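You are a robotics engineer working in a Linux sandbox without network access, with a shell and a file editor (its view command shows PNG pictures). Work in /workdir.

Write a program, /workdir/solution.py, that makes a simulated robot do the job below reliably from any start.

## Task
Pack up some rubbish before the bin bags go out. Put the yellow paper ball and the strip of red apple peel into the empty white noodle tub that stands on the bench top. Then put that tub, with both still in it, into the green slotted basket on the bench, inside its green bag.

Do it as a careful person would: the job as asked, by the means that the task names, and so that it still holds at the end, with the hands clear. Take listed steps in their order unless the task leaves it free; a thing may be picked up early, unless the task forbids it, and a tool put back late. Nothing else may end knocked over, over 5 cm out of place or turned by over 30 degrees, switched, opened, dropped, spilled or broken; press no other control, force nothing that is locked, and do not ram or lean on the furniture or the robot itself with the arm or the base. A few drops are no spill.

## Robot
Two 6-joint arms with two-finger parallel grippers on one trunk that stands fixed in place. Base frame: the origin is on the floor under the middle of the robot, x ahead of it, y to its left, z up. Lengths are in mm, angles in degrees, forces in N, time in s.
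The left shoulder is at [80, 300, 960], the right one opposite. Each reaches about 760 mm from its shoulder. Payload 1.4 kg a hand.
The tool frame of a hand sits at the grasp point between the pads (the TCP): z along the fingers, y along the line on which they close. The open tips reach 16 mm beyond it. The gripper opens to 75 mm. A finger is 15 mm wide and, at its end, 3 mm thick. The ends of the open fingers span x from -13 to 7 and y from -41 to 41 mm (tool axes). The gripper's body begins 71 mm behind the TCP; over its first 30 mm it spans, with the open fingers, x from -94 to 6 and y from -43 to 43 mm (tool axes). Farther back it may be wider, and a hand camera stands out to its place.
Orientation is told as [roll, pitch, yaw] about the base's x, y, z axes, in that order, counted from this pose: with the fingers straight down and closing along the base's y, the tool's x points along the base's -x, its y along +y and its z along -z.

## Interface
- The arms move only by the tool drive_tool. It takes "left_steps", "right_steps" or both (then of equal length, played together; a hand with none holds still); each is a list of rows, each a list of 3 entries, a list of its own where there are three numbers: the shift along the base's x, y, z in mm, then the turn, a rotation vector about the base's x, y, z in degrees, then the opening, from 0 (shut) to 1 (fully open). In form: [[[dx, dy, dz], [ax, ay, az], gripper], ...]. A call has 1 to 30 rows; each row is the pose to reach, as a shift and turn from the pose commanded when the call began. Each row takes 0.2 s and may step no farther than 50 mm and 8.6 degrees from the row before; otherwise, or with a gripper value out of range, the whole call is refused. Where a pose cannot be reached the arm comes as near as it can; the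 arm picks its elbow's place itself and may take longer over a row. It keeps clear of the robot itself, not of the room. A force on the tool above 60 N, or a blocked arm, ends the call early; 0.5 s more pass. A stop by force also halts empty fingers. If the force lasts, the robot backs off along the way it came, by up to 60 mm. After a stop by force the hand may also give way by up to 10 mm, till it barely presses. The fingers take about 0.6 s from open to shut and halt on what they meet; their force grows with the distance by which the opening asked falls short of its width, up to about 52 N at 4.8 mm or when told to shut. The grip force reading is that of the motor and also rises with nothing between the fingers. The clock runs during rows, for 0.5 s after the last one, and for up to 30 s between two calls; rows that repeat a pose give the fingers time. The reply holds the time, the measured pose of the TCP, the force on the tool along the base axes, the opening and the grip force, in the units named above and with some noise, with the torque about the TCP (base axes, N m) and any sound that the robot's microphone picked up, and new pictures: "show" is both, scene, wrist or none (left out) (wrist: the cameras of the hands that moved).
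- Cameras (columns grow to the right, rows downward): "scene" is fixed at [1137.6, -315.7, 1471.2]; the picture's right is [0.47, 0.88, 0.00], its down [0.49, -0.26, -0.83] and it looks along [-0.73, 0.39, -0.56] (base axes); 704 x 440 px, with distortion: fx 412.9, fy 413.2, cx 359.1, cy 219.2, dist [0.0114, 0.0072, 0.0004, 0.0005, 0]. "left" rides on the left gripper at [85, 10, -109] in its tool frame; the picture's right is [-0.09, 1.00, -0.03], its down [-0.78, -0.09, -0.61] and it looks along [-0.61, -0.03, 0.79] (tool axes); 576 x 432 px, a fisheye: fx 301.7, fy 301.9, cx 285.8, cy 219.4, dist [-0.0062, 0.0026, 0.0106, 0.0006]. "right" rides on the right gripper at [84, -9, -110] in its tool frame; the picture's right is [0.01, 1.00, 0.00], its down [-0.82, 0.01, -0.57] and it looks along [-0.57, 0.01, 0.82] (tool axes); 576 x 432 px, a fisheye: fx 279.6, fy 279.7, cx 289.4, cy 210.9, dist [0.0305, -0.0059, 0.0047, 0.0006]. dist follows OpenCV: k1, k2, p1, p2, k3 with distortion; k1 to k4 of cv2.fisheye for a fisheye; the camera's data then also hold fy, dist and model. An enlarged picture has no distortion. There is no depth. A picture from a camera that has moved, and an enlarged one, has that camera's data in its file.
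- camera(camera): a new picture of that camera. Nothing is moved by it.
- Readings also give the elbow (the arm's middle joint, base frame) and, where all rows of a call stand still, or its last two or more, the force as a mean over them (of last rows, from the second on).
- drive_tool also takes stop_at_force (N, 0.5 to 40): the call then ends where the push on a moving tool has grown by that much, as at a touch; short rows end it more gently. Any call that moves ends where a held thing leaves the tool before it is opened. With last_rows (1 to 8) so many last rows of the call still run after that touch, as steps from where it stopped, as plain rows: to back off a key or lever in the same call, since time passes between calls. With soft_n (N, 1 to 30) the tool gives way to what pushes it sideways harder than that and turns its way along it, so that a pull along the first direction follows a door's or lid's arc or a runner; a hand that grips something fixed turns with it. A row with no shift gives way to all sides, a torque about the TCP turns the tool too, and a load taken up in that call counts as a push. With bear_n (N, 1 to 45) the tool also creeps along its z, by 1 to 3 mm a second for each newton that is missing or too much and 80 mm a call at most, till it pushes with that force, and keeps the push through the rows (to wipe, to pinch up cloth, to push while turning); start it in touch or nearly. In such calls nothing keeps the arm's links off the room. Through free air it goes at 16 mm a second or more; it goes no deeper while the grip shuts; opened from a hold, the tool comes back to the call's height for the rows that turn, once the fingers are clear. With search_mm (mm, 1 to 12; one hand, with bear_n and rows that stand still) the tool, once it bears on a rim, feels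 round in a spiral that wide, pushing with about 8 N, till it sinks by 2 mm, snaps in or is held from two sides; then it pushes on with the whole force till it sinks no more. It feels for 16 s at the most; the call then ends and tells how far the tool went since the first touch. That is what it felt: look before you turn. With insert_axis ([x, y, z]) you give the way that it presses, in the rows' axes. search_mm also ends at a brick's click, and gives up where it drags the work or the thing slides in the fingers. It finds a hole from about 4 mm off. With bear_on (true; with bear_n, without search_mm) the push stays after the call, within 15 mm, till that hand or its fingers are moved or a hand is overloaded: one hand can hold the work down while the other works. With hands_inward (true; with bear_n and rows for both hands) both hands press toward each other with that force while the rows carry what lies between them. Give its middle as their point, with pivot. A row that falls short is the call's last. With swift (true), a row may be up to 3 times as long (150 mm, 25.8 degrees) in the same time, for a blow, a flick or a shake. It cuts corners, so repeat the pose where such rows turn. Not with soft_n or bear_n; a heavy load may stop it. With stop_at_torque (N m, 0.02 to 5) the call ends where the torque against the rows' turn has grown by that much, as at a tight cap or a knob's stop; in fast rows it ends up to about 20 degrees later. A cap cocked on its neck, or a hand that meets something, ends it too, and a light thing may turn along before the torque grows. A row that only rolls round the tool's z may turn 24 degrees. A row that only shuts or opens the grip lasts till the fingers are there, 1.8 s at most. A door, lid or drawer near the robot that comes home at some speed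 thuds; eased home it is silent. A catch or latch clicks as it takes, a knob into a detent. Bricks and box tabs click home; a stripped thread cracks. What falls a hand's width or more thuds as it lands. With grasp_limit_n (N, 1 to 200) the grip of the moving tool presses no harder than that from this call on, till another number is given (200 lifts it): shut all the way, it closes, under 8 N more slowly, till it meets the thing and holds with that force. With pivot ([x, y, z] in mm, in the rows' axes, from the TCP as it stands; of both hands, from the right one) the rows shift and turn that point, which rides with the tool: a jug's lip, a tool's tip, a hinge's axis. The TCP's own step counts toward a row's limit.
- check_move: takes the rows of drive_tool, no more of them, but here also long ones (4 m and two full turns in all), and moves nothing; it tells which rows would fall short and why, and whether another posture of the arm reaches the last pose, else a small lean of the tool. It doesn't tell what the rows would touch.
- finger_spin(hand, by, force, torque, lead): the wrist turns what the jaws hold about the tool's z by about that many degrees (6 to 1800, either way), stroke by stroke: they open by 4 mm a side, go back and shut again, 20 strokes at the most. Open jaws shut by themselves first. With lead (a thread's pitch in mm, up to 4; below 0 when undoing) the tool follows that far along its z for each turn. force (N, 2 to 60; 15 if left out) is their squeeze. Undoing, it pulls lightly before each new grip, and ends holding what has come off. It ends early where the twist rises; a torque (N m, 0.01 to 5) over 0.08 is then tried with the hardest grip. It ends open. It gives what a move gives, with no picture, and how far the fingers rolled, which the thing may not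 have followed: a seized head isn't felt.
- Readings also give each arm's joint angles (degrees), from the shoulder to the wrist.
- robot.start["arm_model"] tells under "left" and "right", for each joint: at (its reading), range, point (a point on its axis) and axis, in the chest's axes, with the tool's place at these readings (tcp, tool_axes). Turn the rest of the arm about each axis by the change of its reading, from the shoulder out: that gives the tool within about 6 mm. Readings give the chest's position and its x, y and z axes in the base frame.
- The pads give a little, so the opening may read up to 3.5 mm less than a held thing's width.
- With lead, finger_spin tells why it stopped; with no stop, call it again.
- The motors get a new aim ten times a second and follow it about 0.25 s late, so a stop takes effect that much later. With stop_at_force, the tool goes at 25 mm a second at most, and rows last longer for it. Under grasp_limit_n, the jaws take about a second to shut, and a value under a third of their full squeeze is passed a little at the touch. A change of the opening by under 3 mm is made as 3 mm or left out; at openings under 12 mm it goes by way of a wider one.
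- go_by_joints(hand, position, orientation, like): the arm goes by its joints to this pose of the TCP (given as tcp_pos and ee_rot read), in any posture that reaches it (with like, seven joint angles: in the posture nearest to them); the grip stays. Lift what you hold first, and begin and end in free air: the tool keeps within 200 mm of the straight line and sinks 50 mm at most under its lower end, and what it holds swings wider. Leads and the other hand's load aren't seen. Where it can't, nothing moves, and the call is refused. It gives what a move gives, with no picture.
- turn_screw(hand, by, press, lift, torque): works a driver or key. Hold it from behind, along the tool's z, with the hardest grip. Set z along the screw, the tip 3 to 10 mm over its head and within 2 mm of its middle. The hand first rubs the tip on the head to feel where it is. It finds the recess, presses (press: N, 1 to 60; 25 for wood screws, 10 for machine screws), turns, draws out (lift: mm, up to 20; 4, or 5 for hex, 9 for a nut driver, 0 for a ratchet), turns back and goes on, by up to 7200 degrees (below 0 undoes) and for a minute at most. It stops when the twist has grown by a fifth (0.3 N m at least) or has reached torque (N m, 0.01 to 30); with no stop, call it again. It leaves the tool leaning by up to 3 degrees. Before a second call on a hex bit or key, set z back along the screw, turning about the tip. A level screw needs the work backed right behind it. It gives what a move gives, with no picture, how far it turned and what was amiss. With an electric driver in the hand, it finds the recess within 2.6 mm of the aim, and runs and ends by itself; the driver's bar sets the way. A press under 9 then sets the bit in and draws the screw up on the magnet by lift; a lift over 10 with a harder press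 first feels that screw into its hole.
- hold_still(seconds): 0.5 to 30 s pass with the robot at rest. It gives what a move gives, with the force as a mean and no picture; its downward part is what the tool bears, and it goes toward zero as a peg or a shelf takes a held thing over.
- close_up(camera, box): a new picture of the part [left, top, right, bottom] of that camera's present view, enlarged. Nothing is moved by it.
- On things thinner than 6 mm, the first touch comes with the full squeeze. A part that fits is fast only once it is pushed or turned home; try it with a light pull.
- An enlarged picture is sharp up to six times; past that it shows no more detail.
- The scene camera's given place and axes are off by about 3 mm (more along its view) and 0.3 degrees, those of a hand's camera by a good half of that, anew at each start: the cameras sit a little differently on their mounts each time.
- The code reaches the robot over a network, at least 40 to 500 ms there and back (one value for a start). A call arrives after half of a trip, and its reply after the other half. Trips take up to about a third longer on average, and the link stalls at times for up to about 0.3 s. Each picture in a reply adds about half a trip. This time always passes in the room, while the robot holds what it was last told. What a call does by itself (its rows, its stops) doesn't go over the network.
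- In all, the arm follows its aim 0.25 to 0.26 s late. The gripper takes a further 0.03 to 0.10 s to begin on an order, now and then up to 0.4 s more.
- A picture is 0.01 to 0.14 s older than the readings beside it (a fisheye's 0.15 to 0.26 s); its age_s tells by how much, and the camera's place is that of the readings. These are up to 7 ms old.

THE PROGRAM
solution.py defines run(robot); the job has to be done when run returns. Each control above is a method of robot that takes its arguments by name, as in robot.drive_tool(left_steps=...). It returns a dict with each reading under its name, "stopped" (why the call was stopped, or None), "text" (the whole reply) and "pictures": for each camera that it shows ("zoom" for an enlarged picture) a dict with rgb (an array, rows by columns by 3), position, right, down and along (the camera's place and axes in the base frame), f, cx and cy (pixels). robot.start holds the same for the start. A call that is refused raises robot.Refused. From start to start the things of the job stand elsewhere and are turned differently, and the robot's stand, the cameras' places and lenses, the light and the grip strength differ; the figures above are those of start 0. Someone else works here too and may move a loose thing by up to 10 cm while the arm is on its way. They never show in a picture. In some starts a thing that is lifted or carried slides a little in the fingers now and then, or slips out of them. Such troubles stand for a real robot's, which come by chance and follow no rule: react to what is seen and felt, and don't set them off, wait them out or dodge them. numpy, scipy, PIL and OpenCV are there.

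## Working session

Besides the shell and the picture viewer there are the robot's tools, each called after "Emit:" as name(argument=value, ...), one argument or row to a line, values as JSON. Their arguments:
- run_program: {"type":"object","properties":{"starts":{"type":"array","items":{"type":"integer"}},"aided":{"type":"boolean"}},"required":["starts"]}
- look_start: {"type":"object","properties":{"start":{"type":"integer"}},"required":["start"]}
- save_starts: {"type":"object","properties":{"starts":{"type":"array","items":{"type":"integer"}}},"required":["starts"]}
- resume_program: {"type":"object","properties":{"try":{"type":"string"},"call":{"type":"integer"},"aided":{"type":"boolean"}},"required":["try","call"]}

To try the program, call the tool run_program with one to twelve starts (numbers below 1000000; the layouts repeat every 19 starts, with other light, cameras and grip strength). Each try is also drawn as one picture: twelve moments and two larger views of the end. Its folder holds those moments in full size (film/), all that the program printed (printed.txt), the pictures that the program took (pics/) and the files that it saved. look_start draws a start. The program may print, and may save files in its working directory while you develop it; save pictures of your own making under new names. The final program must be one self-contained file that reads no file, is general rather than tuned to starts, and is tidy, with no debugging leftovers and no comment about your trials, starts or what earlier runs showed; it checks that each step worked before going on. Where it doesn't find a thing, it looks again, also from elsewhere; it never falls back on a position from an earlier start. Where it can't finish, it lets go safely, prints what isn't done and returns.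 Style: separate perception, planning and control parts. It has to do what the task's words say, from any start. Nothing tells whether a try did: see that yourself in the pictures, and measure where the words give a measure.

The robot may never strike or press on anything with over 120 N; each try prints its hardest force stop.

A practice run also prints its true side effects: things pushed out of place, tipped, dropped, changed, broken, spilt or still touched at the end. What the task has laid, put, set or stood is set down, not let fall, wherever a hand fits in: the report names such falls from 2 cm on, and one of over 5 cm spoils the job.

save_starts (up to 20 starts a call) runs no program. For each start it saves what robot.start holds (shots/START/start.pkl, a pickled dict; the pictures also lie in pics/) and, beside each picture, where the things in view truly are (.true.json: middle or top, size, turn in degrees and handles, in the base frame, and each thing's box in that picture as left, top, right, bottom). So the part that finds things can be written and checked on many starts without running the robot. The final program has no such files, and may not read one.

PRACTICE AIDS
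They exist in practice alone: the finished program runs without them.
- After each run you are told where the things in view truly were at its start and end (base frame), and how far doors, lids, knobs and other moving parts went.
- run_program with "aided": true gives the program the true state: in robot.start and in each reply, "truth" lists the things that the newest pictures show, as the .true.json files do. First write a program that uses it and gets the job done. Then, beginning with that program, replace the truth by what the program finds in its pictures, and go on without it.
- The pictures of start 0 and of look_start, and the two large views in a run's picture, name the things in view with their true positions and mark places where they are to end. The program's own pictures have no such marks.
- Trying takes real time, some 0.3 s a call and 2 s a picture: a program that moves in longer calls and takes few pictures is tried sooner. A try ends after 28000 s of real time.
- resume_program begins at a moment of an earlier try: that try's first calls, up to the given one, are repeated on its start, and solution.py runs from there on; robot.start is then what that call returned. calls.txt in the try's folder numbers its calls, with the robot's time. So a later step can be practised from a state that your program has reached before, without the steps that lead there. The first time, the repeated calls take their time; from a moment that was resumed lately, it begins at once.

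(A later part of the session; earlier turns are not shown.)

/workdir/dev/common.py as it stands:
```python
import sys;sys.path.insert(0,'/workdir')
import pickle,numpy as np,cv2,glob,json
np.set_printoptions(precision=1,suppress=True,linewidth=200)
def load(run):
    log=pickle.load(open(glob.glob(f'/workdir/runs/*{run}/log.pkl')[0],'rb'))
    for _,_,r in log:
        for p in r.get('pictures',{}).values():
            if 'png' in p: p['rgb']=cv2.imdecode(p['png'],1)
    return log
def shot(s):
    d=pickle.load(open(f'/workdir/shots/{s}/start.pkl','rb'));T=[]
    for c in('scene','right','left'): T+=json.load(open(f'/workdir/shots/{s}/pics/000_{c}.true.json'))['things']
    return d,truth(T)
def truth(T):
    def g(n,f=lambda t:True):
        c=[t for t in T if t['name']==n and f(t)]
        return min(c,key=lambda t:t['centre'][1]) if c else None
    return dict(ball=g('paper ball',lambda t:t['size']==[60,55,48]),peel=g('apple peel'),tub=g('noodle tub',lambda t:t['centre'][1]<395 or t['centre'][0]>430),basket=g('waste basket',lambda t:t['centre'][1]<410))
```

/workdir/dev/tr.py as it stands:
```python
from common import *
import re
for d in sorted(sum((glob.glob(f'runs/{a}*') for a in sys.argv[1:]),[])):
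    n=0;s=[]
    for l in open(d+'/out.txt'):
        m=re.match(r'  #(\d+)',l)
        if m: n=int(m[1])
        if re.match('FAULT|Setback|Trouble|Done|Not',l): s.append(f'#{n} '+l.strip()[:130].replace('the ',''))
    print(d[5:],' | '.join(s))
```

View /workdir/view/a.png

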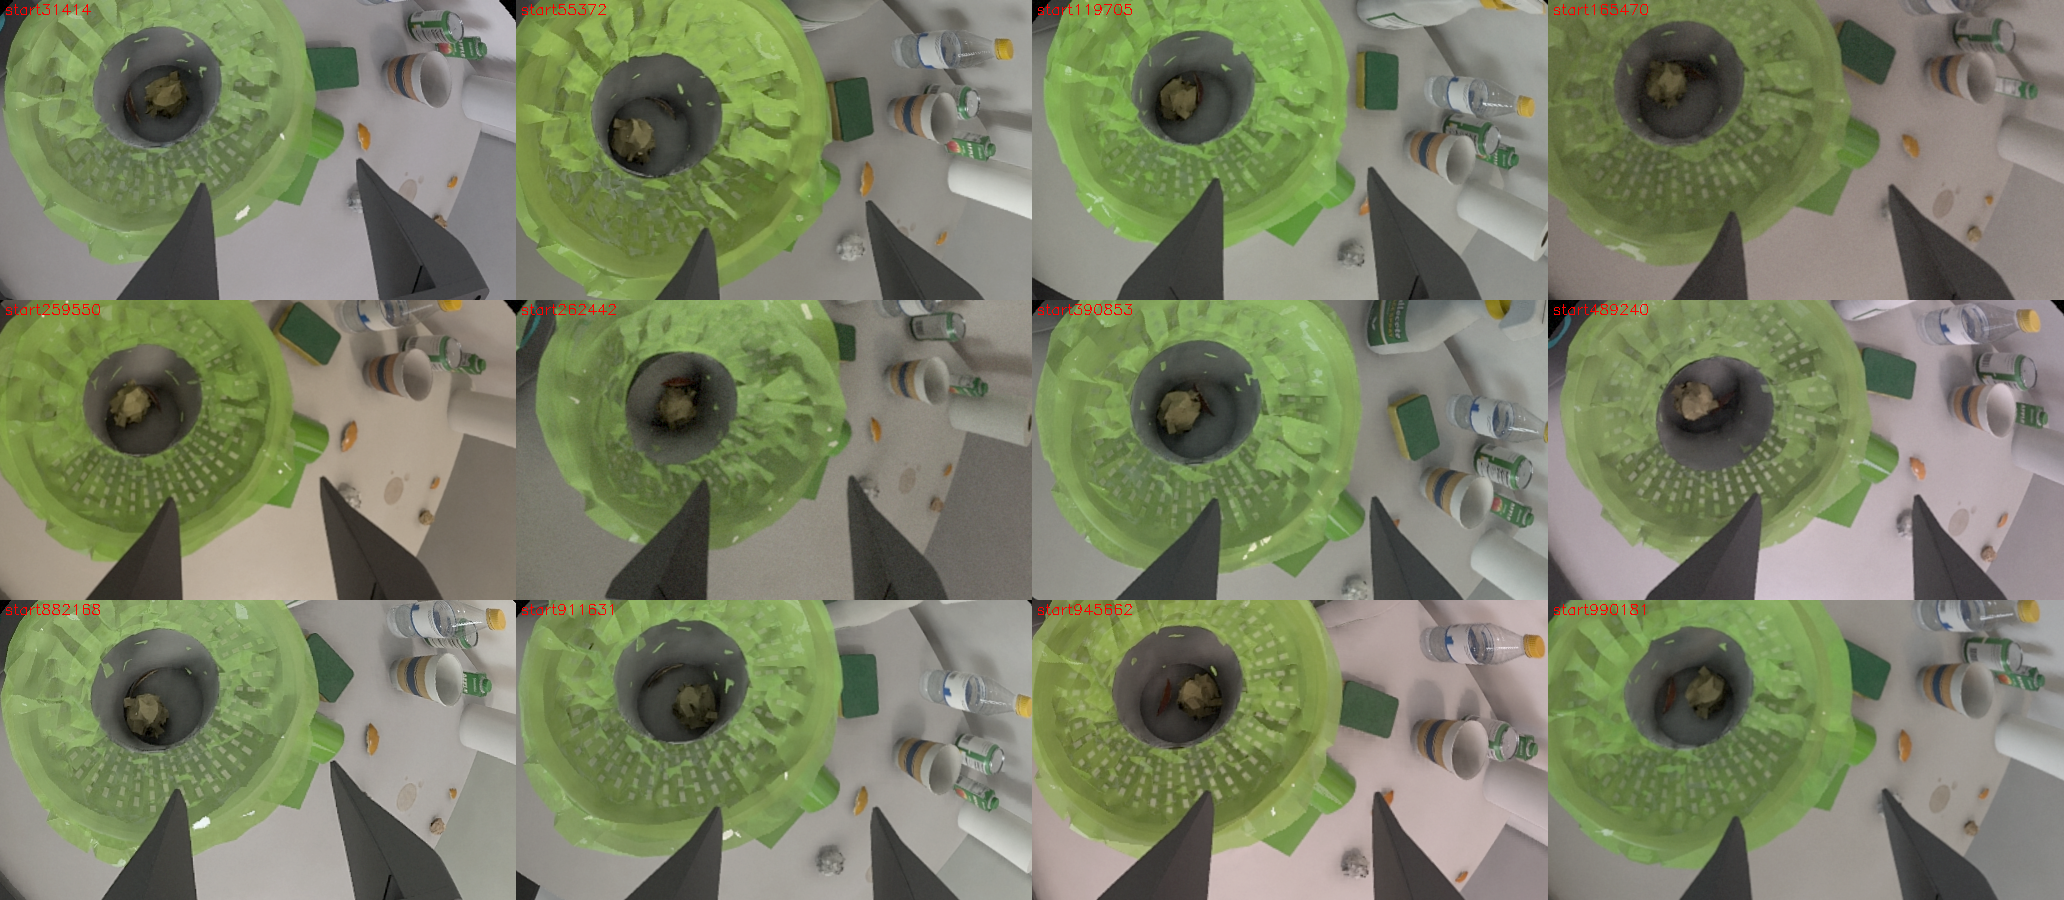

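```bash
cd /workdir; cat dev/fault.sh; cat src/x_fault.py; for r in 020 021 022 024 025 026; do echo == $r; python dev/tr.py $r | cut -c1-220; done
```

```text
cd /workdir; (cat src/[a-d]_*.py src/e_task.py src/x_fault.py; echo "MOVES, SLIPS, SLIP_HEIGHTS = $1"; cat src/x_log.py) > solution.py


_plain = run
def run(robot):
    """practice harness: false beliefs stand for moved things, opened fingers for slips"""
    T = {t["name"] + str(t["size"][0]): np.array(t["centre"], float) for t in sorted(robot.start["truth"], key=lambda t: -t["centre"][1]) if "size" in t}
    tub = next(v for k, v in T.items() if k.startswith("noodle tub")); basket = next(v for k, v in T.items() if k.startswith("waste basket"))
    rnd = np.random.default_rng(int(abs(robot.start["pictures"]["scene"]["f"]) * 100))
    def shift(at, others):
        for _ in range(200):
            a = rnd.uniform(0, 6.28); d = rnd.uniform(50, 100) * np.array([np.cos(a), np.sin(a), 0])
            if all(np.linalg.norm((at + d - o)[:2]) > r for o, r in others) and 390 < (at + d)[0] < 660: return d
        return 0 * d
    S = dict(fake=0, tubfake=0, located=set(), gauges=0, slip=None, slipped=set())
    locate, sight, gauge, sight_tub, drive, shut = Job.locate, Job.sight_litter, Job.line_up_with_tub, Job.sight_tub, Arm.drive, Arm.shut
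    def my_locate(job, kind):
        S["job"] = job; p = locate(job, kind)
        if MOVES and p is not None and kind not in S["located"]:
            S["located"].add(kind); d = shift(p.middle, [(tub, 125)])
            p = S["patch"] = replace(p, middle=p.middle + d, heading=p.heading + rnd.uniform(-40, 40)); S["fake"] = rnd.integers(0, 4)
            print("FAULT moved", kind.name, -d, "after", S["fake"], "looks")
        return p
    def my_sight(job, arm, kind, near):
        if S["fake"] > 0:
            S["fake"] -= 1; return replace(S["patch"], middle=near, eye=arm.pose.times(arm.camera).p, length=49.5, breadth=49.5)
        return sight(job, arm, kind, near)
    which = rnd.integers(1, 4)
    def my_gauge(job, arm, pose_at):
        S["gauges"] += 1
        if MOVES and S["gauges"] in (which, 3):
            d = shift(job.tub, [(basket, 215)]); job.tub = job.tub + d; S["tubfake"] = rnd.integers(0, 2)
            print("FAULT moved tub", -d, "after", S["tubfake"], "looks")
        return gauge(job, arm, pose_at)
    def my_sight_tub(job, arm, view, slack):
        if S["tubfake"] > 0:
            S["tubfake"] -= 1; return SeenTub(job.on_bench(arm, job.tub), UP, 1)
        return sight_tub(job, arm, view, slack)
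    def my_shut(arm, force):
        shut(arm, force); S["slip"] = rnd.uniform(*SLIP_HEIGHTS) + arm.pose.p[2]
    def my_drive(arm, aims, **o):
        hold = "job" in S and S["job"].hold
        if hold and hold.kind.__name__ in SLIPS and hold.kind not in S["slipped"]:
            k = next((i for i, a in enumerate(aims) if a.p[2] > S["slip"]), None)
            if k is not None:
                S["slipped"].add(hold.kind); drive(arm, aims[:k + 1])
                print("FAULT slip", hold.kind.name, arm.pose.p[2] - hold.taken_from.p[2])
                arm.opening = arm.width + 22; drive(arm, [arm.aim] * 2); arm.opening = 0; drive(arm, [arm.aim] * 2)
                raise Trouble("slipped")
        drive(arm, aims, **o)
    Job.locate, Job.sight_litter, Job.line_up_with_tub, Job.sight_tub, Arm.drive, Arm.shut = my_locate, my_sight, my_gauge, my_sight_tub, my_drive, my_shut
    _plain(robot)
== 020
020_start20 #3 FAULT moved yellow paper ball [ 52.6 -11.8  -0. ] after 0 looks | #31 FAULT moved apple peel [54.7 36.9 -0. ] after 3 looks | #60 FAULT moved tub [-37.6  83.5  -0. ] after 1 looks | #89 FAULT moved tub [-7
020_start23 #3 FAULT moved yellow paper ball [ -6.9 -53.   -0. ] after 1 looks | #30 FAULT moved apple peel [-68.4 -30.1  -0. ] after 3 looks | #58 FAULT moved tub [-11.5  71.6  -0. ] after 0 looks | #73 FAULT moved tub 
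020_start26 #3 FAULT moved yellow paper ball [ 45.8 -83.   -0. ] after 0 looks | #18 FAULT moved tub [40.  75.1 -0. ] after 1 looks | #58 FAULT moved apple peel [ 15.9 -59.1  -0. ] after 2 looks | #78 FAULT moved tub [ 6
020_start29 #3 FAULT moved yellow paper ball [ 2.4 86.6 -0. ] after 2 looks | #32 FAULT moved apple peel [-0.5 61.7 -0. ] after 2 looks | #63 FAULT moved tub [-52.4  72.   -0. ] after 0 looks | #87 Done.
020_start32 #3 FAULT moved yellow paper ball [-78.3  33.8  -0. ] after 3 looks | #41 FAULT moved apple peel [30.2 58.2 -0. ] after 2 looks | #81 FAULT moved tub [-68.3 -43.3  -0. ] after 0 looks | #105 Done.
020_start35 #3 FAULT moved yellow paper ball [45.3 39.  -0. ] after 2 looks | #32 FAULT moved apple peel [-44.9  65.4  -0. ] after 3 looks | #74 FAULT moved tub [48.  30.1 -0. ] after 0 looks | #98 Done.
== 021
021_start21 #17 FAULT slip yellow paper ball 112.79999999999995 | #61 FAULT slip apple peel 101.79999999999995 | #111 FAULT slip tub 92.70000000000005 | #119 Done.
021_start24 #17 FAULT slip yellow paper ball 97.39999999999998 | #60 FAULT slip apple peel 62.39999999999998 | #107 FAULT slip tub 98.10000000000002 | #115 Done.
021_start27 #17 FAULT slip yellow paper ball 100.30000000000007 | #60 FAULT slip apple peel 30.600000000000023 | #107 FAULT slip tub 15.899999999999977 | #122 Done.
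021_start30 #16 FAULT slip yellow paper ball 52.200000000000045 | #59 FAULT slip apple peel 72.39999999999998 | #106 FAULT slip tub 34.59999999999991 | #114 Done.
021_start33 #16 FAULT slip yellow paper ball 64.79999999999995 | #68 FAULT slip apple peel 80.29999999999995 | #113 FAULT slip tub 30.09999999999991 | #122 Done.
021_start36 #16 FAULT slip yellow paper ball 11.100000000000023 | #67 FAULT slip apple peel 56.799999999999955 | #117 FAULT slip tub 100.5 | #125 Done.
== 022
022_start21 #68 FAULT slip tub 200.5 | #105 Done.
022_start24 #71 FAULT slip tub 146.69999999999993 | #108 Done.
022_start27 #65 FAULT slip tub 27.399999999999977 | #102 Done.
022_start30 #65 FAULT slip tub 145.20000000000005 | #101 Done.
022_start33 #97 FAULT slip tub 164.69999999999993 | #137 Done.
022_start36 #66 FAULT slip tub 104.19999999999993 | #103 Done.
== 024
024_start19 #3 FAULT moved yellow paper ball [ 65.8 -73.9  -0. ] after 0 looks | #18 FAULT moved tub [ 50.6 -12.7  -0. ] after 0 looks | #33 FAULT moved apple peel [56.2 66.1 -0. ] after 2 looks | #69 FAULT moved tub [55
024_start22 #3 FAULT moved yellow paper ball [53.5 65.6 -0. ] after 3 looks | #12 Setback: yellow paper ball isn't in fingers. | #29 FAULT moved tub [-25.9  58.2  -0. ] after 0 looks | #42 FAULT moved apple peel [-9.8 65
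024_start25 #3 FAULT moved yellow paper ball [78.5 52.3 -0. ] after 2 looks | #32 FAULT moved apple peel [41.5 43.4 -0. ] after 1 looks | #48 FAULT moved tub [25.3 59.6 -0. ] after 1 looks | #51 Setback: right arm was st
024_start28 #3 FAULT moved yellow paper ball [67.1 51.6 -0. ] after 3 looks | #12 Setback: yellow paper ball isn't in fingers. | #41 FAULT moved apple peel [50.9 65.6 -0. ] after 1 looks | #66 Setback: right arm was stop
024_start31 #3 FAULT moved yellow paper ball [ 58.8 -10.9  -0. ] after 1 looks | #30 FAULT moved apple peel [-92.1  -8.8  -0. ] after 0 looks | #61 Setback: apple peel doesn't show in tub. | #63 Setback: apple peel is ou
024_start33 #3 FAULT moved yellow paper ball [62.  31.5 -0. ] after 2 looks | #16 Setback: yellow paper ball isn't in fingers. | #54 FAULT moved apple peel [ 9.1 58.5 -0. ] after 1 looks | #82 FAULT moved tub [-13.8  92.
024_start34 #3 FAULT moved yellow paper ball [47.3 37.3 -0. ] after 2 looks | #33 FAULT moved apple peel [-73.3 -53.   -0. ] after 3 looks | #42 Setback: apple peel isn't in fingers. | #75 FAULT moved tub [-4.7 82.6 -0. 
024_start37 #3 FAULT moved yellow paper ball [45.9 85.2 -0. ] after 0 looks | #18 Setback: right arm was stopped: stopped in row 3 (right hand): held thing left tool; commanded pose is now mea | #47 FAULT moved apple pee
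== 025
025_start25 #3 FAULT moved yellow paper ball [78.5 52.3 -0. ] after 2 looks | #32 FAULT moved apple peel [41.5 43.4 -0. ] after 1 looks | #48 FAULT moved tub [25.3 59.6 -0. ] after 1 looks | #65 FAULT moved tub [-97.8 -1
025_start28 #3 FAULT moved yellow paper ball [67.1 51.6 -0. ] after 3 looks | #12 Setback: yellow paper ball isn't in fingers. | #58 FAULT moved apple peel [50.9 65.6 -0. ] after 1 looks | #90 FAULT moved tub [-42.   52.
025_start31 #3 FAULT moved yellow paper ball [ 58.8 -10.9  -0. ] after 1 looks | #31 FAULT moved apple peel [-92.1  -8.8  -0. ] after 0 looks | #60 FAULT moved tub [-69.2  35.   -0. ] after 0 looks | #70 Setback: tub isn
== 026
026_start31 #3 FAULT moved yellow paper ball [ 58.8 -10.9  -0. ] after 1 looks | #33 FAULT moved apple peel [-92.1  -8.8  -0. ] after 0 looks | #63 FAULT moved tub [-69.2  35.   -0. ] after 0 looks | #67 Setback: tub isn
026_start32 #3 FAULT moved yellow paper ball [-78.3  33.8  -0. ] after 3 looks | #12 Setback: yellow paper ball isn't in fingers. | #38 Setback: right arm was stopped: stopped in row 20 (right hand): held thing left tool
026_start39 #3 FAULT moved yellow paper ball [14.8 94.7 -0. ] after 0 looks | #26 Setback: right arm was stopped: stopped in row 4 (right hand): held thing left tool; commanded pose is now mea | #60 Setback: yellow paper
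026_start42 #3 FAULT moved yellow paper ball [-25.6  72.3  -0. ] after 2 looks | #11 Setback: yellow paper ball isn't where it was. | #38 FAULT moved apple peel [-44.7 -31.2  -0. ] after 0 looks | #59 FAULT moved tub [-5
026_start45 #3 FAULT moved yellow paper ball [41.4 61.6 -0. ] after 3 looks | #12 Setback: yellow paper ball isn't in fingers. | #58 FAULT moved apple peel [38.6 71.3 -0. ] after 2 looks | #68 Setback: apple peel isn't w
026_start48 #3 FAULT moved yellow paper ball [ 41.6 -38.   -0. ] after 3 looks | #12 Setback: yellow paper ball isn't in fingers. | #38 Setback: right arm was stopped: stopped in row 2 (right hand): held thing left tool;
```

View /workdir/runs/028_start262442/film.png

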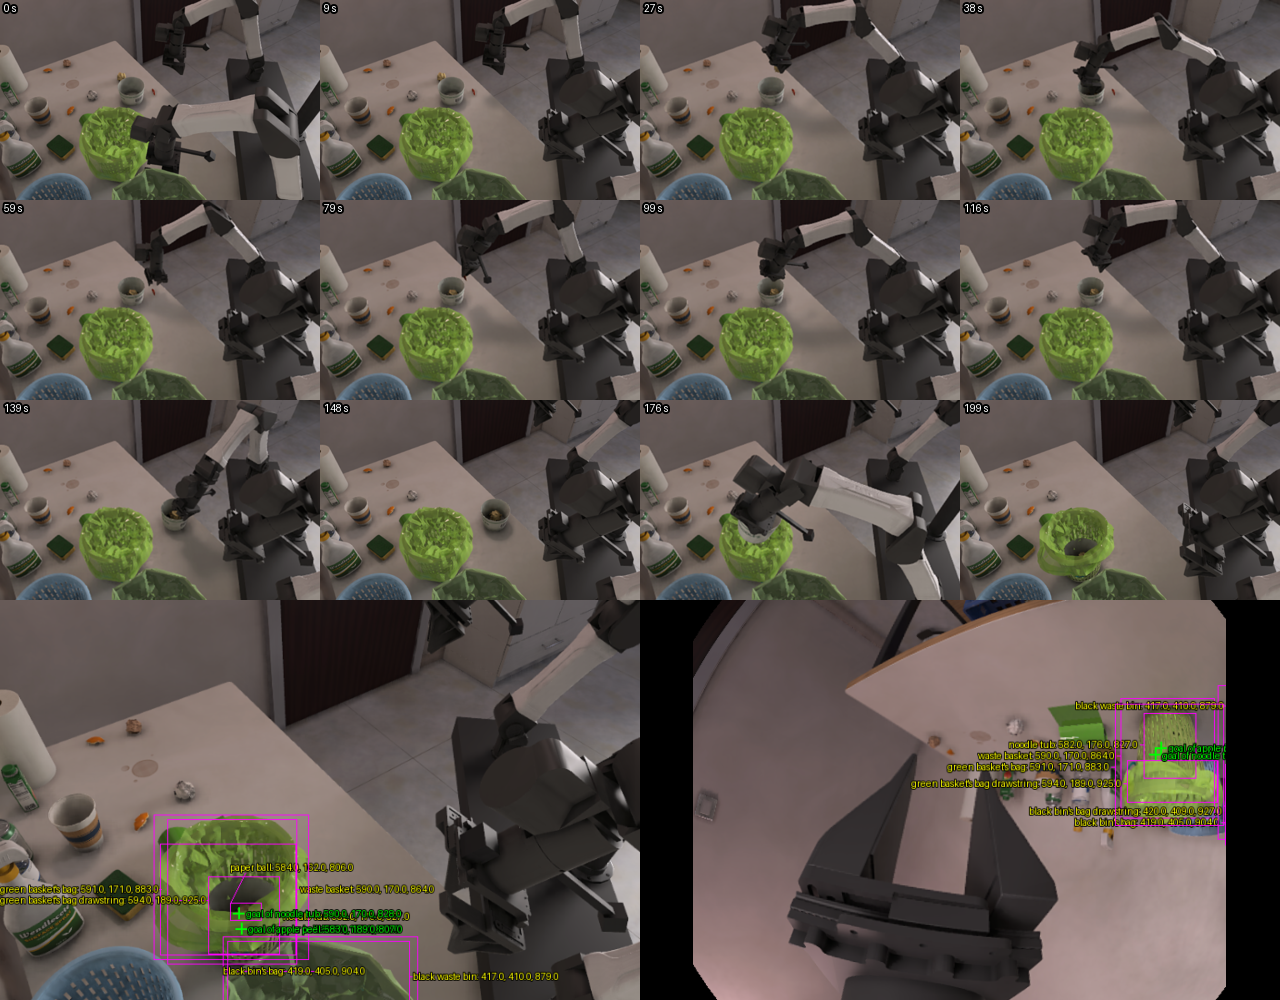

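```bash
cd /workdir; sh dev/fault.sh "True, (), (0,1)"; python -c "import solution"
```

```text
(no output)
```

Emit:
run_program(
  starts=[39,32,48,51,54,57],
  aided=true,
)

```text
start 39: the program ran to its end; ended at 555 s after 319 calls; force stops 0; side effects: peel on the floor; picture: runs/029_start39/film.png
truly, at the start (base frame, mm): paper ball middle [624.0, -26.0, 790.0], turned -125.0 degrees; noodle tub middle [447.0, 133.0, 809.0], turned -178.0 degrees; apple peel middle [462.0, -55.0, 772.0], turned -40.0 degrees; waste basket middle [550.0, 353.0, 872.0], turned 42.0 degrees; green basket's bag middle [548.0, 354.0, 905.0]; green basket's bag drawstring middle [550.0, 362.0, 908.0]; black bin's bag middle [372.0, 591.0, 912.0]; black waste bin middle [370.0, 596.0, 886.0], turned 42.0 degrees; black bin's bag drawstring middle [373.0, 594.0, 935.0]; outer folded bag strip middle [698.0, 191.0, 778.0], its own corners [[580.0, 164.0, 767.0], [660.0, 75.0, 767.0], [739.0, 147.0, 767.0], [659.0, 236.0, 767.0]], 37% lying open; bin bag roll middle [713.0, 204.0, 785.0], turned -48.0 degrees; inner folded bag strip middle [713.0, 204.0, 783.0], its own corners [[659.0, 236.0, 767.0], [740.0, 147.0, 767.0], [756.0, 162.0, 767.0], [675.0, 251.0, 767.0]], 15% lying open
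truly, at the end (base frame, mm): paper ball middle [529.0, 359.0, 816.0], turned -82.0 degrees; noodle tub middle [549.0, 359.0, 832.0], turned -143.0 degrees; waste basket middle [549.0, 357.0, 872.0], turned 43.0 degrees; green basket's bag drawstring middle [554.0, 366.0, 916.0]; black bin's bag drawstring middle [373.0, 594.0, 935.0]; green basket's bag middle [547.0, 357.0, 891.0]; black bin's bag middle [372.0, 591.0, 912.0]; black waste bin middle [370.0, 596.0, 886.0], turned 42.0 degrees
truly, parts that move: spray bottle trigger turns from 0 (shut) to 20 (open) degrees: -0 at the start, -0 to -0 on the way, -0 at the end

start 32: the program ran to its end; ended at 226 s after 135 calls; force stops 0; side effects: none; picture: runs/029_start32/film.png
truly, at the start (base frame, mm): paper ball middle [543.0, 4.0, 792.0], turned -53.0 degrees; noodle tub middle [386.0, 90.0, 810.0], turned 131.0 degrees; apple peel middle [491.0, -142.0, 773.0], turned 52.0 degrees; waste basket middle [426.0, 361.0, 873.0], turned 51.0 degrees; outer folded bag strip middle [597.0, 222.0, 780.0], its own corners [[483.0, 178.0, 768.0], [576.0, 102.0, 768.0], [644.0, 185.0, 768.0], [551.0, 261.0, 768.0]], 37% lying open; bin bag roll middle [610.0, 237.0, 787.0], turned -39.0 degrees; inner folded bag strip middle [609.0, 237.0, 784.0], its own corners [[551.0, 261.0, 768.0], [644.0, 185.0, 768.0], [658.0, 202.0, 769.0], [565.0, 278.0, 769.0]], 15% lying open; green basket's bag middle [424.0, 361.0, 906.0]; green basket's bag drawstring middle [425.0, 370.0, 908.0]; paper ball middle [690.0, 66.0, 790.0], turned -17.0 degrees; sponge middle [688.0, 327.0, 784.0]; orange peel middle [741.0, 172.0, 774.0], turned 40.0 degrees; spray bottle middle [659.0, 491.0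, 903.0], turned -139.0 degrees; paper cup middle [823.0, 282.0, 824.0], turned 71.0 degrees; spray bottle trigger middle [687.0, 515.0, 993.0], turned to -0.0 degrees (shut 0.0, open 20.0); water bottle middle [837.0, 447.0, 874.0], turned 91.0 degrees
truly, at the end (base frame, mm): paper ball middle [407.0, 359.0, 819.0], turned 55.0 degrees; noodle tub middle [428.0, 361.0, 835.0], turned -171.0 degrees; apple peel middle [435.0, 365.0, 800.0], turned 118.0 degrees; waste basket middle [428.0, 360.0, 873.0], turned 50.0 degrees; green basket's bag drawstring middle [426.0, 366.0, 918.0]; green basket's bag middle [425.0, 361.0, 892.0]; black bin's bag drawstring middle [216.0, 573.0, 937.0]; black bin's bag middle [215.0, 570.0, 913.0]; black waste bin middle [212.0, 574.0, 888.0], turned 51.0 degrees; noodle tub middle [215.0, 567.0, 817.0], turned 91.0 degrees
truly, parts that move: spray bottle trigger turns from 0 (shut) to 20 (open) degrees: -0 at the start, -0 to -0 on the way, -0 at the end

start 48: the program ran to its end; ended at 210 s after 124 calls; force stops 0; side effects: none; picture: runs/029_start48/film.png
truly, at the start (base frame, mm): paper ball middle [515.0, -164.0, 778.0], turned -72.0 degrees; noodle tub middle [487.0, 6.0, 797.0], turned 137.0 degrees; apple peel middle [500.0, -230.0, 760.0], turned 98.0 degrees; waste basket middle [526.0, 230.0, 860.0], turned 48.0 degrees; black bin's bag middle [326.0, 450.0, 899.0]; black waste bin middle [324.0, 455.0, 874.0], turned 48.0 degrees; black bin's bag drawstring middle [327.0, 453.0, 923.0]; green basket's bag middle [524.0, 230.0, 893.0]; green basket's bag drawstring middle [525.0, 239.0, 896.0]; waste basket middle [606.0, 495.0, 860.0], turned 48.0 degrees; outer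 folded bag strip middle [689.0, 82.0, 766.0], its own corners [[573.0, 44.0, 755.0], [661.0, -37.0, 755.0], [734.0, 42.0, 755.0], [645.0, 123.0, 755.0]], 37% lying open; bin bag roll middle [702.0, 97.0, 773.0], turned -42.0 degrees; inner folded bag strip middle [702.0, 96.0, 771.0], its own corners [[645.0, 124.0, 755.0], [734.0, 43.0, 755.0], [749.0, 58.0, 756.0], [660.0, 139.0, 756.0]], 15% lying open
truly, at the end (base frame, mm): paper ball middle [514.0, 242.0, 803.0], turned 21.0 degrees; noodle tub middle [522.0, 228.0, 822.0], turned 159.0 degrees; apple peel middle [540.0, 225.0, 784.0], turned -124.0 degrees; waste basket middle [524.0, 230.0, 860.0], turned 48.0 degrees; black bin's bag drawstring middle [327.0, 453.0, 923.0]; black bin's bag middle [326.0, 450.0, 899.0]; black waste bin middle [324.0, 455.0, 874.0], turned 48.0 degrees; green basket's bag drawstring middle [516.0, 234.0, 911.0]; green basket's bag middle [520.0, 231.0, 879.0]
truly, parts that move: spray bottle trigger turns from 0 (shut) to 20 (open) degrees: -0 at the start, -0 to -0 on the way, -0 at the end

start 51: the program ran to its end; ended at 190 s after 107 calls; force stops 0; side effects: none; picture: runs/029_start51/film.png
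truly, at the start (base frame, mm): paper ball middle [543.0, 4.0, 792.0], turned -53.0 degrees; noodle tub middle [386.0, 90.0, 810.0], turned 131.0 degrees; apple peel middle [491.0, -142.0, 773.0], turned 52.0 degrees; waste basket middle [426.0, 361.0, 873.0], turned 51.0 degrees; outer folded bag strip middle [597.0, 222.0, 780.0], its own corners [[483.0, 178.0, 768.0], [576.0, 102.0, 768.0], [644.0, 185.0, 768.0], [551.0, 261.0, 768.0]], 37% lying open; bin bag roll middle [610.0, 237.0, 787.0], turned -39.0 degrees; inner folded bag strip middle [609.0, 237.0, 784.0], its own corners [[551.0, 261.0, 768.0], [644.0, 185.0, 768.0], [658.0, 202.0, 769.0], [565.0, 278.0, 769.0]], 15% lying open; green basket's bag middle [424.0, 361.0, 906.0]; green basket's bag drawstring middle [426.0, 370.0, 907.0]; paper ball middle [690.0, 66.0, 790.0], turned -17.0 degrees; sponge middle [688.0, 327.0, 784.0]; orange peel middle [741.0, 172.0, 774.0], turned 40.0 degrees; spray bottle middle [659.0, 491.0, 903.0], turned -139.0 degrees; paper cup middle [823.0, 282.0, 824.0], turned 71.0 degrees; spray bottle trigger middle [687.0, 515.0, 993.0], turned to -0.0 degrees (shut 0.0, open 20.0); water bottle middle [837.0, 447.0, 874.0], turned 91.0 degrees
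truly, at the end (base frame, mm): paper ball middle [421.0, 342.0, 816.0], turned -50.0 degrees; noodle tub middle [428.0, 358.0, 834.0], turned 178.0 degrees; apple peel middle [453.0, 358.0, 796.0], turned 107.0 degrees; waste basket middle [426.0, 360.0, 873.0], turned 51.0 degrees; green basket's bag drawstring middle [428.0, 368.0, 914.0]; green basket's bag middle [424.0, 360.0, 893.0]; black bin's bag drawstring middle [216.0, 573.0, 937.0]; black bin's bag middle [215.0, 570.0, 913.0]; black waste bin middle [212.0, 574.0, 888.0], turned 51.0 degrees; noodle tub middle [215.0, 567.0, 817.0], turned 91.0 degrees
truly, parts that move: spray bottle trigger turns from 0 (shut) to 20 (open) degrees: -0 at the start, -0 to -0 on the way, -0 at the end

start 54: the program ran to its end; ended at 209 s after 133 calls; force stops 0; side effects: none; picture: runs/029_start54/film.png
truly, at the start (base frame, mm): paper ball middle [644.0, -186.0, 776.0], turned 74.0 degrees; noodle tub middle [466.0, -79.0, 795.0], turned 40.0 degrees; apple peel middle [517.0, -205.0, 757.0], turned -115.0 degrees; waste basket middle [512.0, 257.0, 857.0], turned 40.0 degrees; black bin's bag middle [343.0, 502.0, 898.0]; black waste bin middle [340.0, 506.0, 872.0], turned 40.0 degrees; green basket's bag middle [510.0, 258.0, 891.0]; black bin's bag drawstring middle [344.0, 504.0, 921.0]; green basket's bag drawstring middle [513.0, 266.0, 893.0]; noodle tub middle [342.0, 498.0, 801.0], turned 80.0 degrees; greasy napkin middle [342.0, 497.0, 792.0], turned 165.0 degrees; waste basket middle [625.0, 510.0, 857.0], turned 40.0 degrees; paper ball middle [718.0, -80.0, 776.0], turned -27.0 degrees; outer folded bag strip middle [654.0, 90.0, 764.0], its own corners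 [[535.0, 67.0, 752.0], [612.0, -24.0, 752.0], [694.0, 45.0, 753.0], [616.0, 136.0, 753.0]], 37% lying open; bin bag roll middle [670.0, 103.0, 771.0], turned -50.0 degrees; inner folded bag strip middle [670.0, 103.0, 768.0], its own corners [[617.0, 137.0, 753.0], [694.0, 45.0, 753.0], [711.0, 59.0, 753.0], [633.0, 150.0, 753.0]], 15% lying open
truly, at the end (base frame, mm): paper ball middle [530.0, 271.0, 803.0], turned -177.0 degrees; noodle tub middle [522.0, 285.0, 824.0], turned 63.0 degrees; apple peel middle [501.0, 286.0, 787.0], turned -122.0 degrees; waste basket middle [521.0, 276.0, 857.0], turned 41.0 degrees; black bin's bag drawstring middle [344.0, 504.0, 921.0]; black bin's bag middle [343.0, 502.0, 898.0]; green basket's bag drawstring middle [528.0, 285.0, 928.0]; black waste bin middle [340.0, 506.0, 872.0], turned 40.0 degrees; green basket's bag middle [518.0, 276.0, 877.0]; noodle tub middle [342.0, 498.0, 801.0], turned 80.0 degrees; greasy napkin middle [342.0, 497.0, 792.0], turned 165.0 degrees
truly, parts that move: spray bottle trigger turns from 0 (shut) to 20 (open) degrees: -0 at the start, -0 to -0 on the way, -0 at the end

start 57: the program ran to its end; ended at 199 s after 118 calls; force stops 0; side effects: none; picture: runs/029_start57/film.png
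truly, at the start (base frame, mm): paper ball middle [667.0, -192.0, 784.0], turned -10.0 degrees; noodle tub middle [466.0, 57.0, 803.0], turned -34.0 degrees; apple peel middle [570.0, -241.0, 766.0], turned -175.0 degrees; waste basket middle [543.0, 267.0, 865.0], turned 39.0 degrees; black bin's bag middle [379.0, 515.0, 905.0]; black waste bin middle [376.0, 520.0, 880.0], turned 39.0 degrees; black bin's bag drawstring middle [380.0, 518.0, 929.0]; green basket's bag middle [541.0, 268.0, 899.0]; noodle tub middle [378.0, 512.0, 809.0], turned 79.0 degrees; green basket's bag drawstring middle [544.0, 276.0, 901.0]; greasy napkin middle [378.0, 511.0, 800.0], turned 164.0 degrees; waste basket middle [661.0, 518.0, 865.0], turned 39.0 degrees; paper ball middle [742.0, -74.0, 781.0], turned -29.0 degrees; outer folded bag strip middle [682.0, 97.0, 772.0], its own corners [[562.0, 77.0, 760.0], [638.0, -16.0, 760.0], [721.0, 51.0, 761.0], [645.0, 144.0, 761.0]], 37% lying open; bin bag roll middle [698.0, 110.0, 779.0], turned -51.0 degrees; inner folded bag strip middle [698.0, 110.0, 776.0], its own corners [[646.0, 145.0, 760.0], [721.0, 52.0, 761.0], [738.0, 65.0, 761.0], [662.0, 158.0, 761.0]], 15% lying open
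truly, at the end (base frame, mm): paper ball middle [525.0, 270.0, 808.0], turned 35.0 degrees; noodle tub middle [542.0, 277.0, 823.0], turned 1.0 degrees; apple peel middle [518.0, 296.0, 782.0], turned -141.0 degrees; waste basket middle [539.0, 276.0, 865.0], turned 39.0 degrees; black bin's bag drawstring middle [380.0, 518.0, 929.0]; black bin's bag middle [379.0, 515.0, 905.0]; green basket's bag drawstring middle [543.0, 285.0, 907.0]; black waste bin middle [376.0, 520.0, 880.0], turned 39.0 degrees; green basket's bag middle [538.0, 276.0, 885.0]; noodle tub middle [378.0, 512.0, 809.0], turned 79.0 degrees; greasy napkin middle [378.0, 511.0, 800.0], turned 164.0 degrees
truly, parts that move: spray bottle trigger turns from 0 (shut) to 20 (open) degrees: -0 at the start, -0 to -0 on the way, -0 at the end
```

```bash
cd /workdir; cp old/final_028.py solution.py; python dev/tr.py 029; cat dev/out.py; cat dev/pics.py; cat src/x_log.py
```

```text
029_start32 #3 FAULT moved yellow paper ball [-78.3  33.8  -0. ] after 3 looks | #12 Setback: yellow paper ball isn't in fingers. | #49 FAULT moved apple peel [ 32. -78.  -0.] after 3 looks | #58 Setback: apple peel isn't in fingers. | #99 FAULT moved tub [-82.5  41.   -0. ] after 1 looks | #105 Setback: tub isn't where it was. | #134 Done.
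029_start39 #3 FAULT moved yellow paper ball [14.8 94.7 -0. ] after 0 looks | #30 FAULT moved apple peel [-16.   65.9  -0. ] after 0 looks | #45 FAULT moved tub [-58.8 -10.1  -0. ] after 1 looks | #48 Setback: tub isn't where it was. | #83 FAULT moved tub [-86.6  15.9  -0. ] after 0 looks | #84 Setback: tub isn't where it was. | #109 Setback: apple peel isn't in fingers. | #128 Setback: apple peel isn't in fingers. | #147 Setback: apple peel isn't in fingers. | #166 Setback: apple peel isn't in fingers. | #185 Setback: apple peel isn't in fingers. | #204 Setback: apple peel isn't in fingers. | #223 Setback: apple peel isn't in fingers. | #242 Setback: apple peel isn't in fingers. | #258 Setback: apple peel isn't where it was. | #318 Not done: apple peel wasn't seen in tub
029_start48 #3 FAULT moved yellow paper ball [ 41.6 -38.   -0. ] after 3 looks | #12 Setback: yellow paper ball isn't in fingers. | #39 FAULT moved tub [-56.6  69.   -0. ] after 1 looks | #55 FAULT moved apple peel [11.2 76.6 -0. ] after 2 looks | #96 FAULT moved tub [74.5 24.5 -0. ] after 1 looks | #123 Done.
029_start51 #3 FAULT moved yellow paper ball [63.6 28.7 -0. ] after 3 looks | #12 Setback: yellow paper ball isn't in fingers. | #50 FAULT moved apple peel [55.2 27.6 -0. ] after 1 looks | #80 FAULT moved tub [-17.8  60.2  -0. ] after 1 looks | #106 Done.
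029_start54 #3 FAULT moved yellow paper ball [79.9 52.5 -0. ] after 3 looks | #12 Setback: yellow paper ball isn't in fingers. | #49 FAULT moved apple peel [21.9 87.6 -0. ] after 3 looks | #58 Setback: apple peel isn't in fingers. | #103 FAULT moved tub [ 6.8 59.4 -0. ] after 0 looks | #132 Done.
029_start57 #3 FAULT moved yellow paper ball [ 34.6 -63.7  -0. ] after 2 looks | #42 FAULT moved apple peel [ 76.  -26.9  -0. ] after 3 looks | #51 Setback: apple peel isn't in fingers. | #92 FAULT moved tub [19.  48.1 -0. ] after 0 looks | #117 Done.
from common import *
import re
run=sys.argv[1];lo,hi=(int(sys.argv[2]),int(sys.argv[3])) if len(sys.argv)>3 else (0,9999)
n=0
for l in open(glob.glob(f'runs/*{run}/out.txt')[0]):
    m=re.match(r'  #(\d+)',l)
    if m: n=int(m[1])
    l=re.sub(r'np\.float\d+\(([^)]*)\)',r'\1',l.rstrip());l=re.sub(r'(\d\.\d\d)\d+',r'\1',l).replace('array','').replace(', ',',')
    l=re.sub(r'(middle|heading|length|breadth|strength|lightness|alone|doubt)=',lambda m:m[1][:2],l)
    l=re.sub(r'eye=\([^)]*\),','',l).replace('Patch','').replace('the yellow paper ','').replace('the apple ','')
    if m: l=re.sub(r'(\d)\.\d([,\]])',r'\1\2',l)
    if lo<=n<=hi: print(l[:330])
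# pics.py run call-index... -> view/a.png ; no indices: list picture calls
from common import *
ims=[];log=None
for a in sys.argv[1:]:
    if 'start' in a: log=load(a);run=a;continue
    a=next(i for i in range(int(a),len(log)) if log[i][2].get("pictures"));n,k,r=log[a]
    im=list(r['pictures'].values())[0]['rgb'][...,::-1];s=min(576/im.shape[1],432/im.shape[0]);im=cv2.resize(im,None,fx=s,fy=s)
    im=np.pad((255*(im/255.)**0.75).astype(np.uint8),((0,432-im.shape[0]),(0,576-im.shape[1]),(0,0)));cv2.putText(im,f'{run} #{a}',(4,14),0,0.5,(0,255,255),1);ims.append(im)
if not ims: print([(i,k.get('camera') if n=='camera' else 'z') for i,(n,k,r) in enumerate(log) if n in('camera','close_up')]);sys.exit()
c=min(3,len(ims)) if len(ims)!=4 else 2
while len(ims)%c: ims.append(0*ims[0])
im=np.vstack([np.hstack(ims[i:i+c]) for i in range(0,len(ims),c)])
if len(ims)>4: im=cv2.resize(im,None,fx=.8,fy=.8,interpolation=cv2.INTER_AREA)
cv2.imwrite('view/a.png',im)

import pickle as _pk, time as _tm
class Logged:
    def __init__(s, robot):
        s.r=robot; s.start=robot.start; s.Refused=robot.Refused; s.log=[('start',{},robot.start)]; s.n=0
    def __getattr__(s,name):
        def f(**k):
            r=getattr(s.r,name)(**k); s.n+=1; s.log.append((name,k,r))
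            if name=='drive_tool':
                for h in('left','right'):
                    if h+'_steps' in k:
                        print(f"  #{s.n} t{r['t']} {h[0]} n{len(k[h+'_steps'])} d{np.round(k[h+'_steps'][-1][0]).tolist()} p{r[h+'_tcp_pos']} r{r[h+'_ee_rot']} F{r[h+'_wrist_force']} w{r[h+'_gripper_width']} g{r[h+'_grip_force']}",r['stopped'] or '',[l for l in r['text'].split('\n') if 'ound' in l or 'short' in l] or '')
            return r
        return f
    def save(s):
        for _,_,r in s.log:
            for p in r.get('pictures',{}).values():
                p['png']=cv2.imencode('.png',p.pop('rgb'))[1]
        _pk.dump(s.log,open('log.pkl','wb'))
_run=run
def run(robot):
    np.set_printoptions(precision=1,suppress=True)
    L=Logged(robot)
    import contextlib
    with open('out.txt','w') as f, contextlib.redirect_stdout(f):
        try: _run(L)
        finally: L.save()
```

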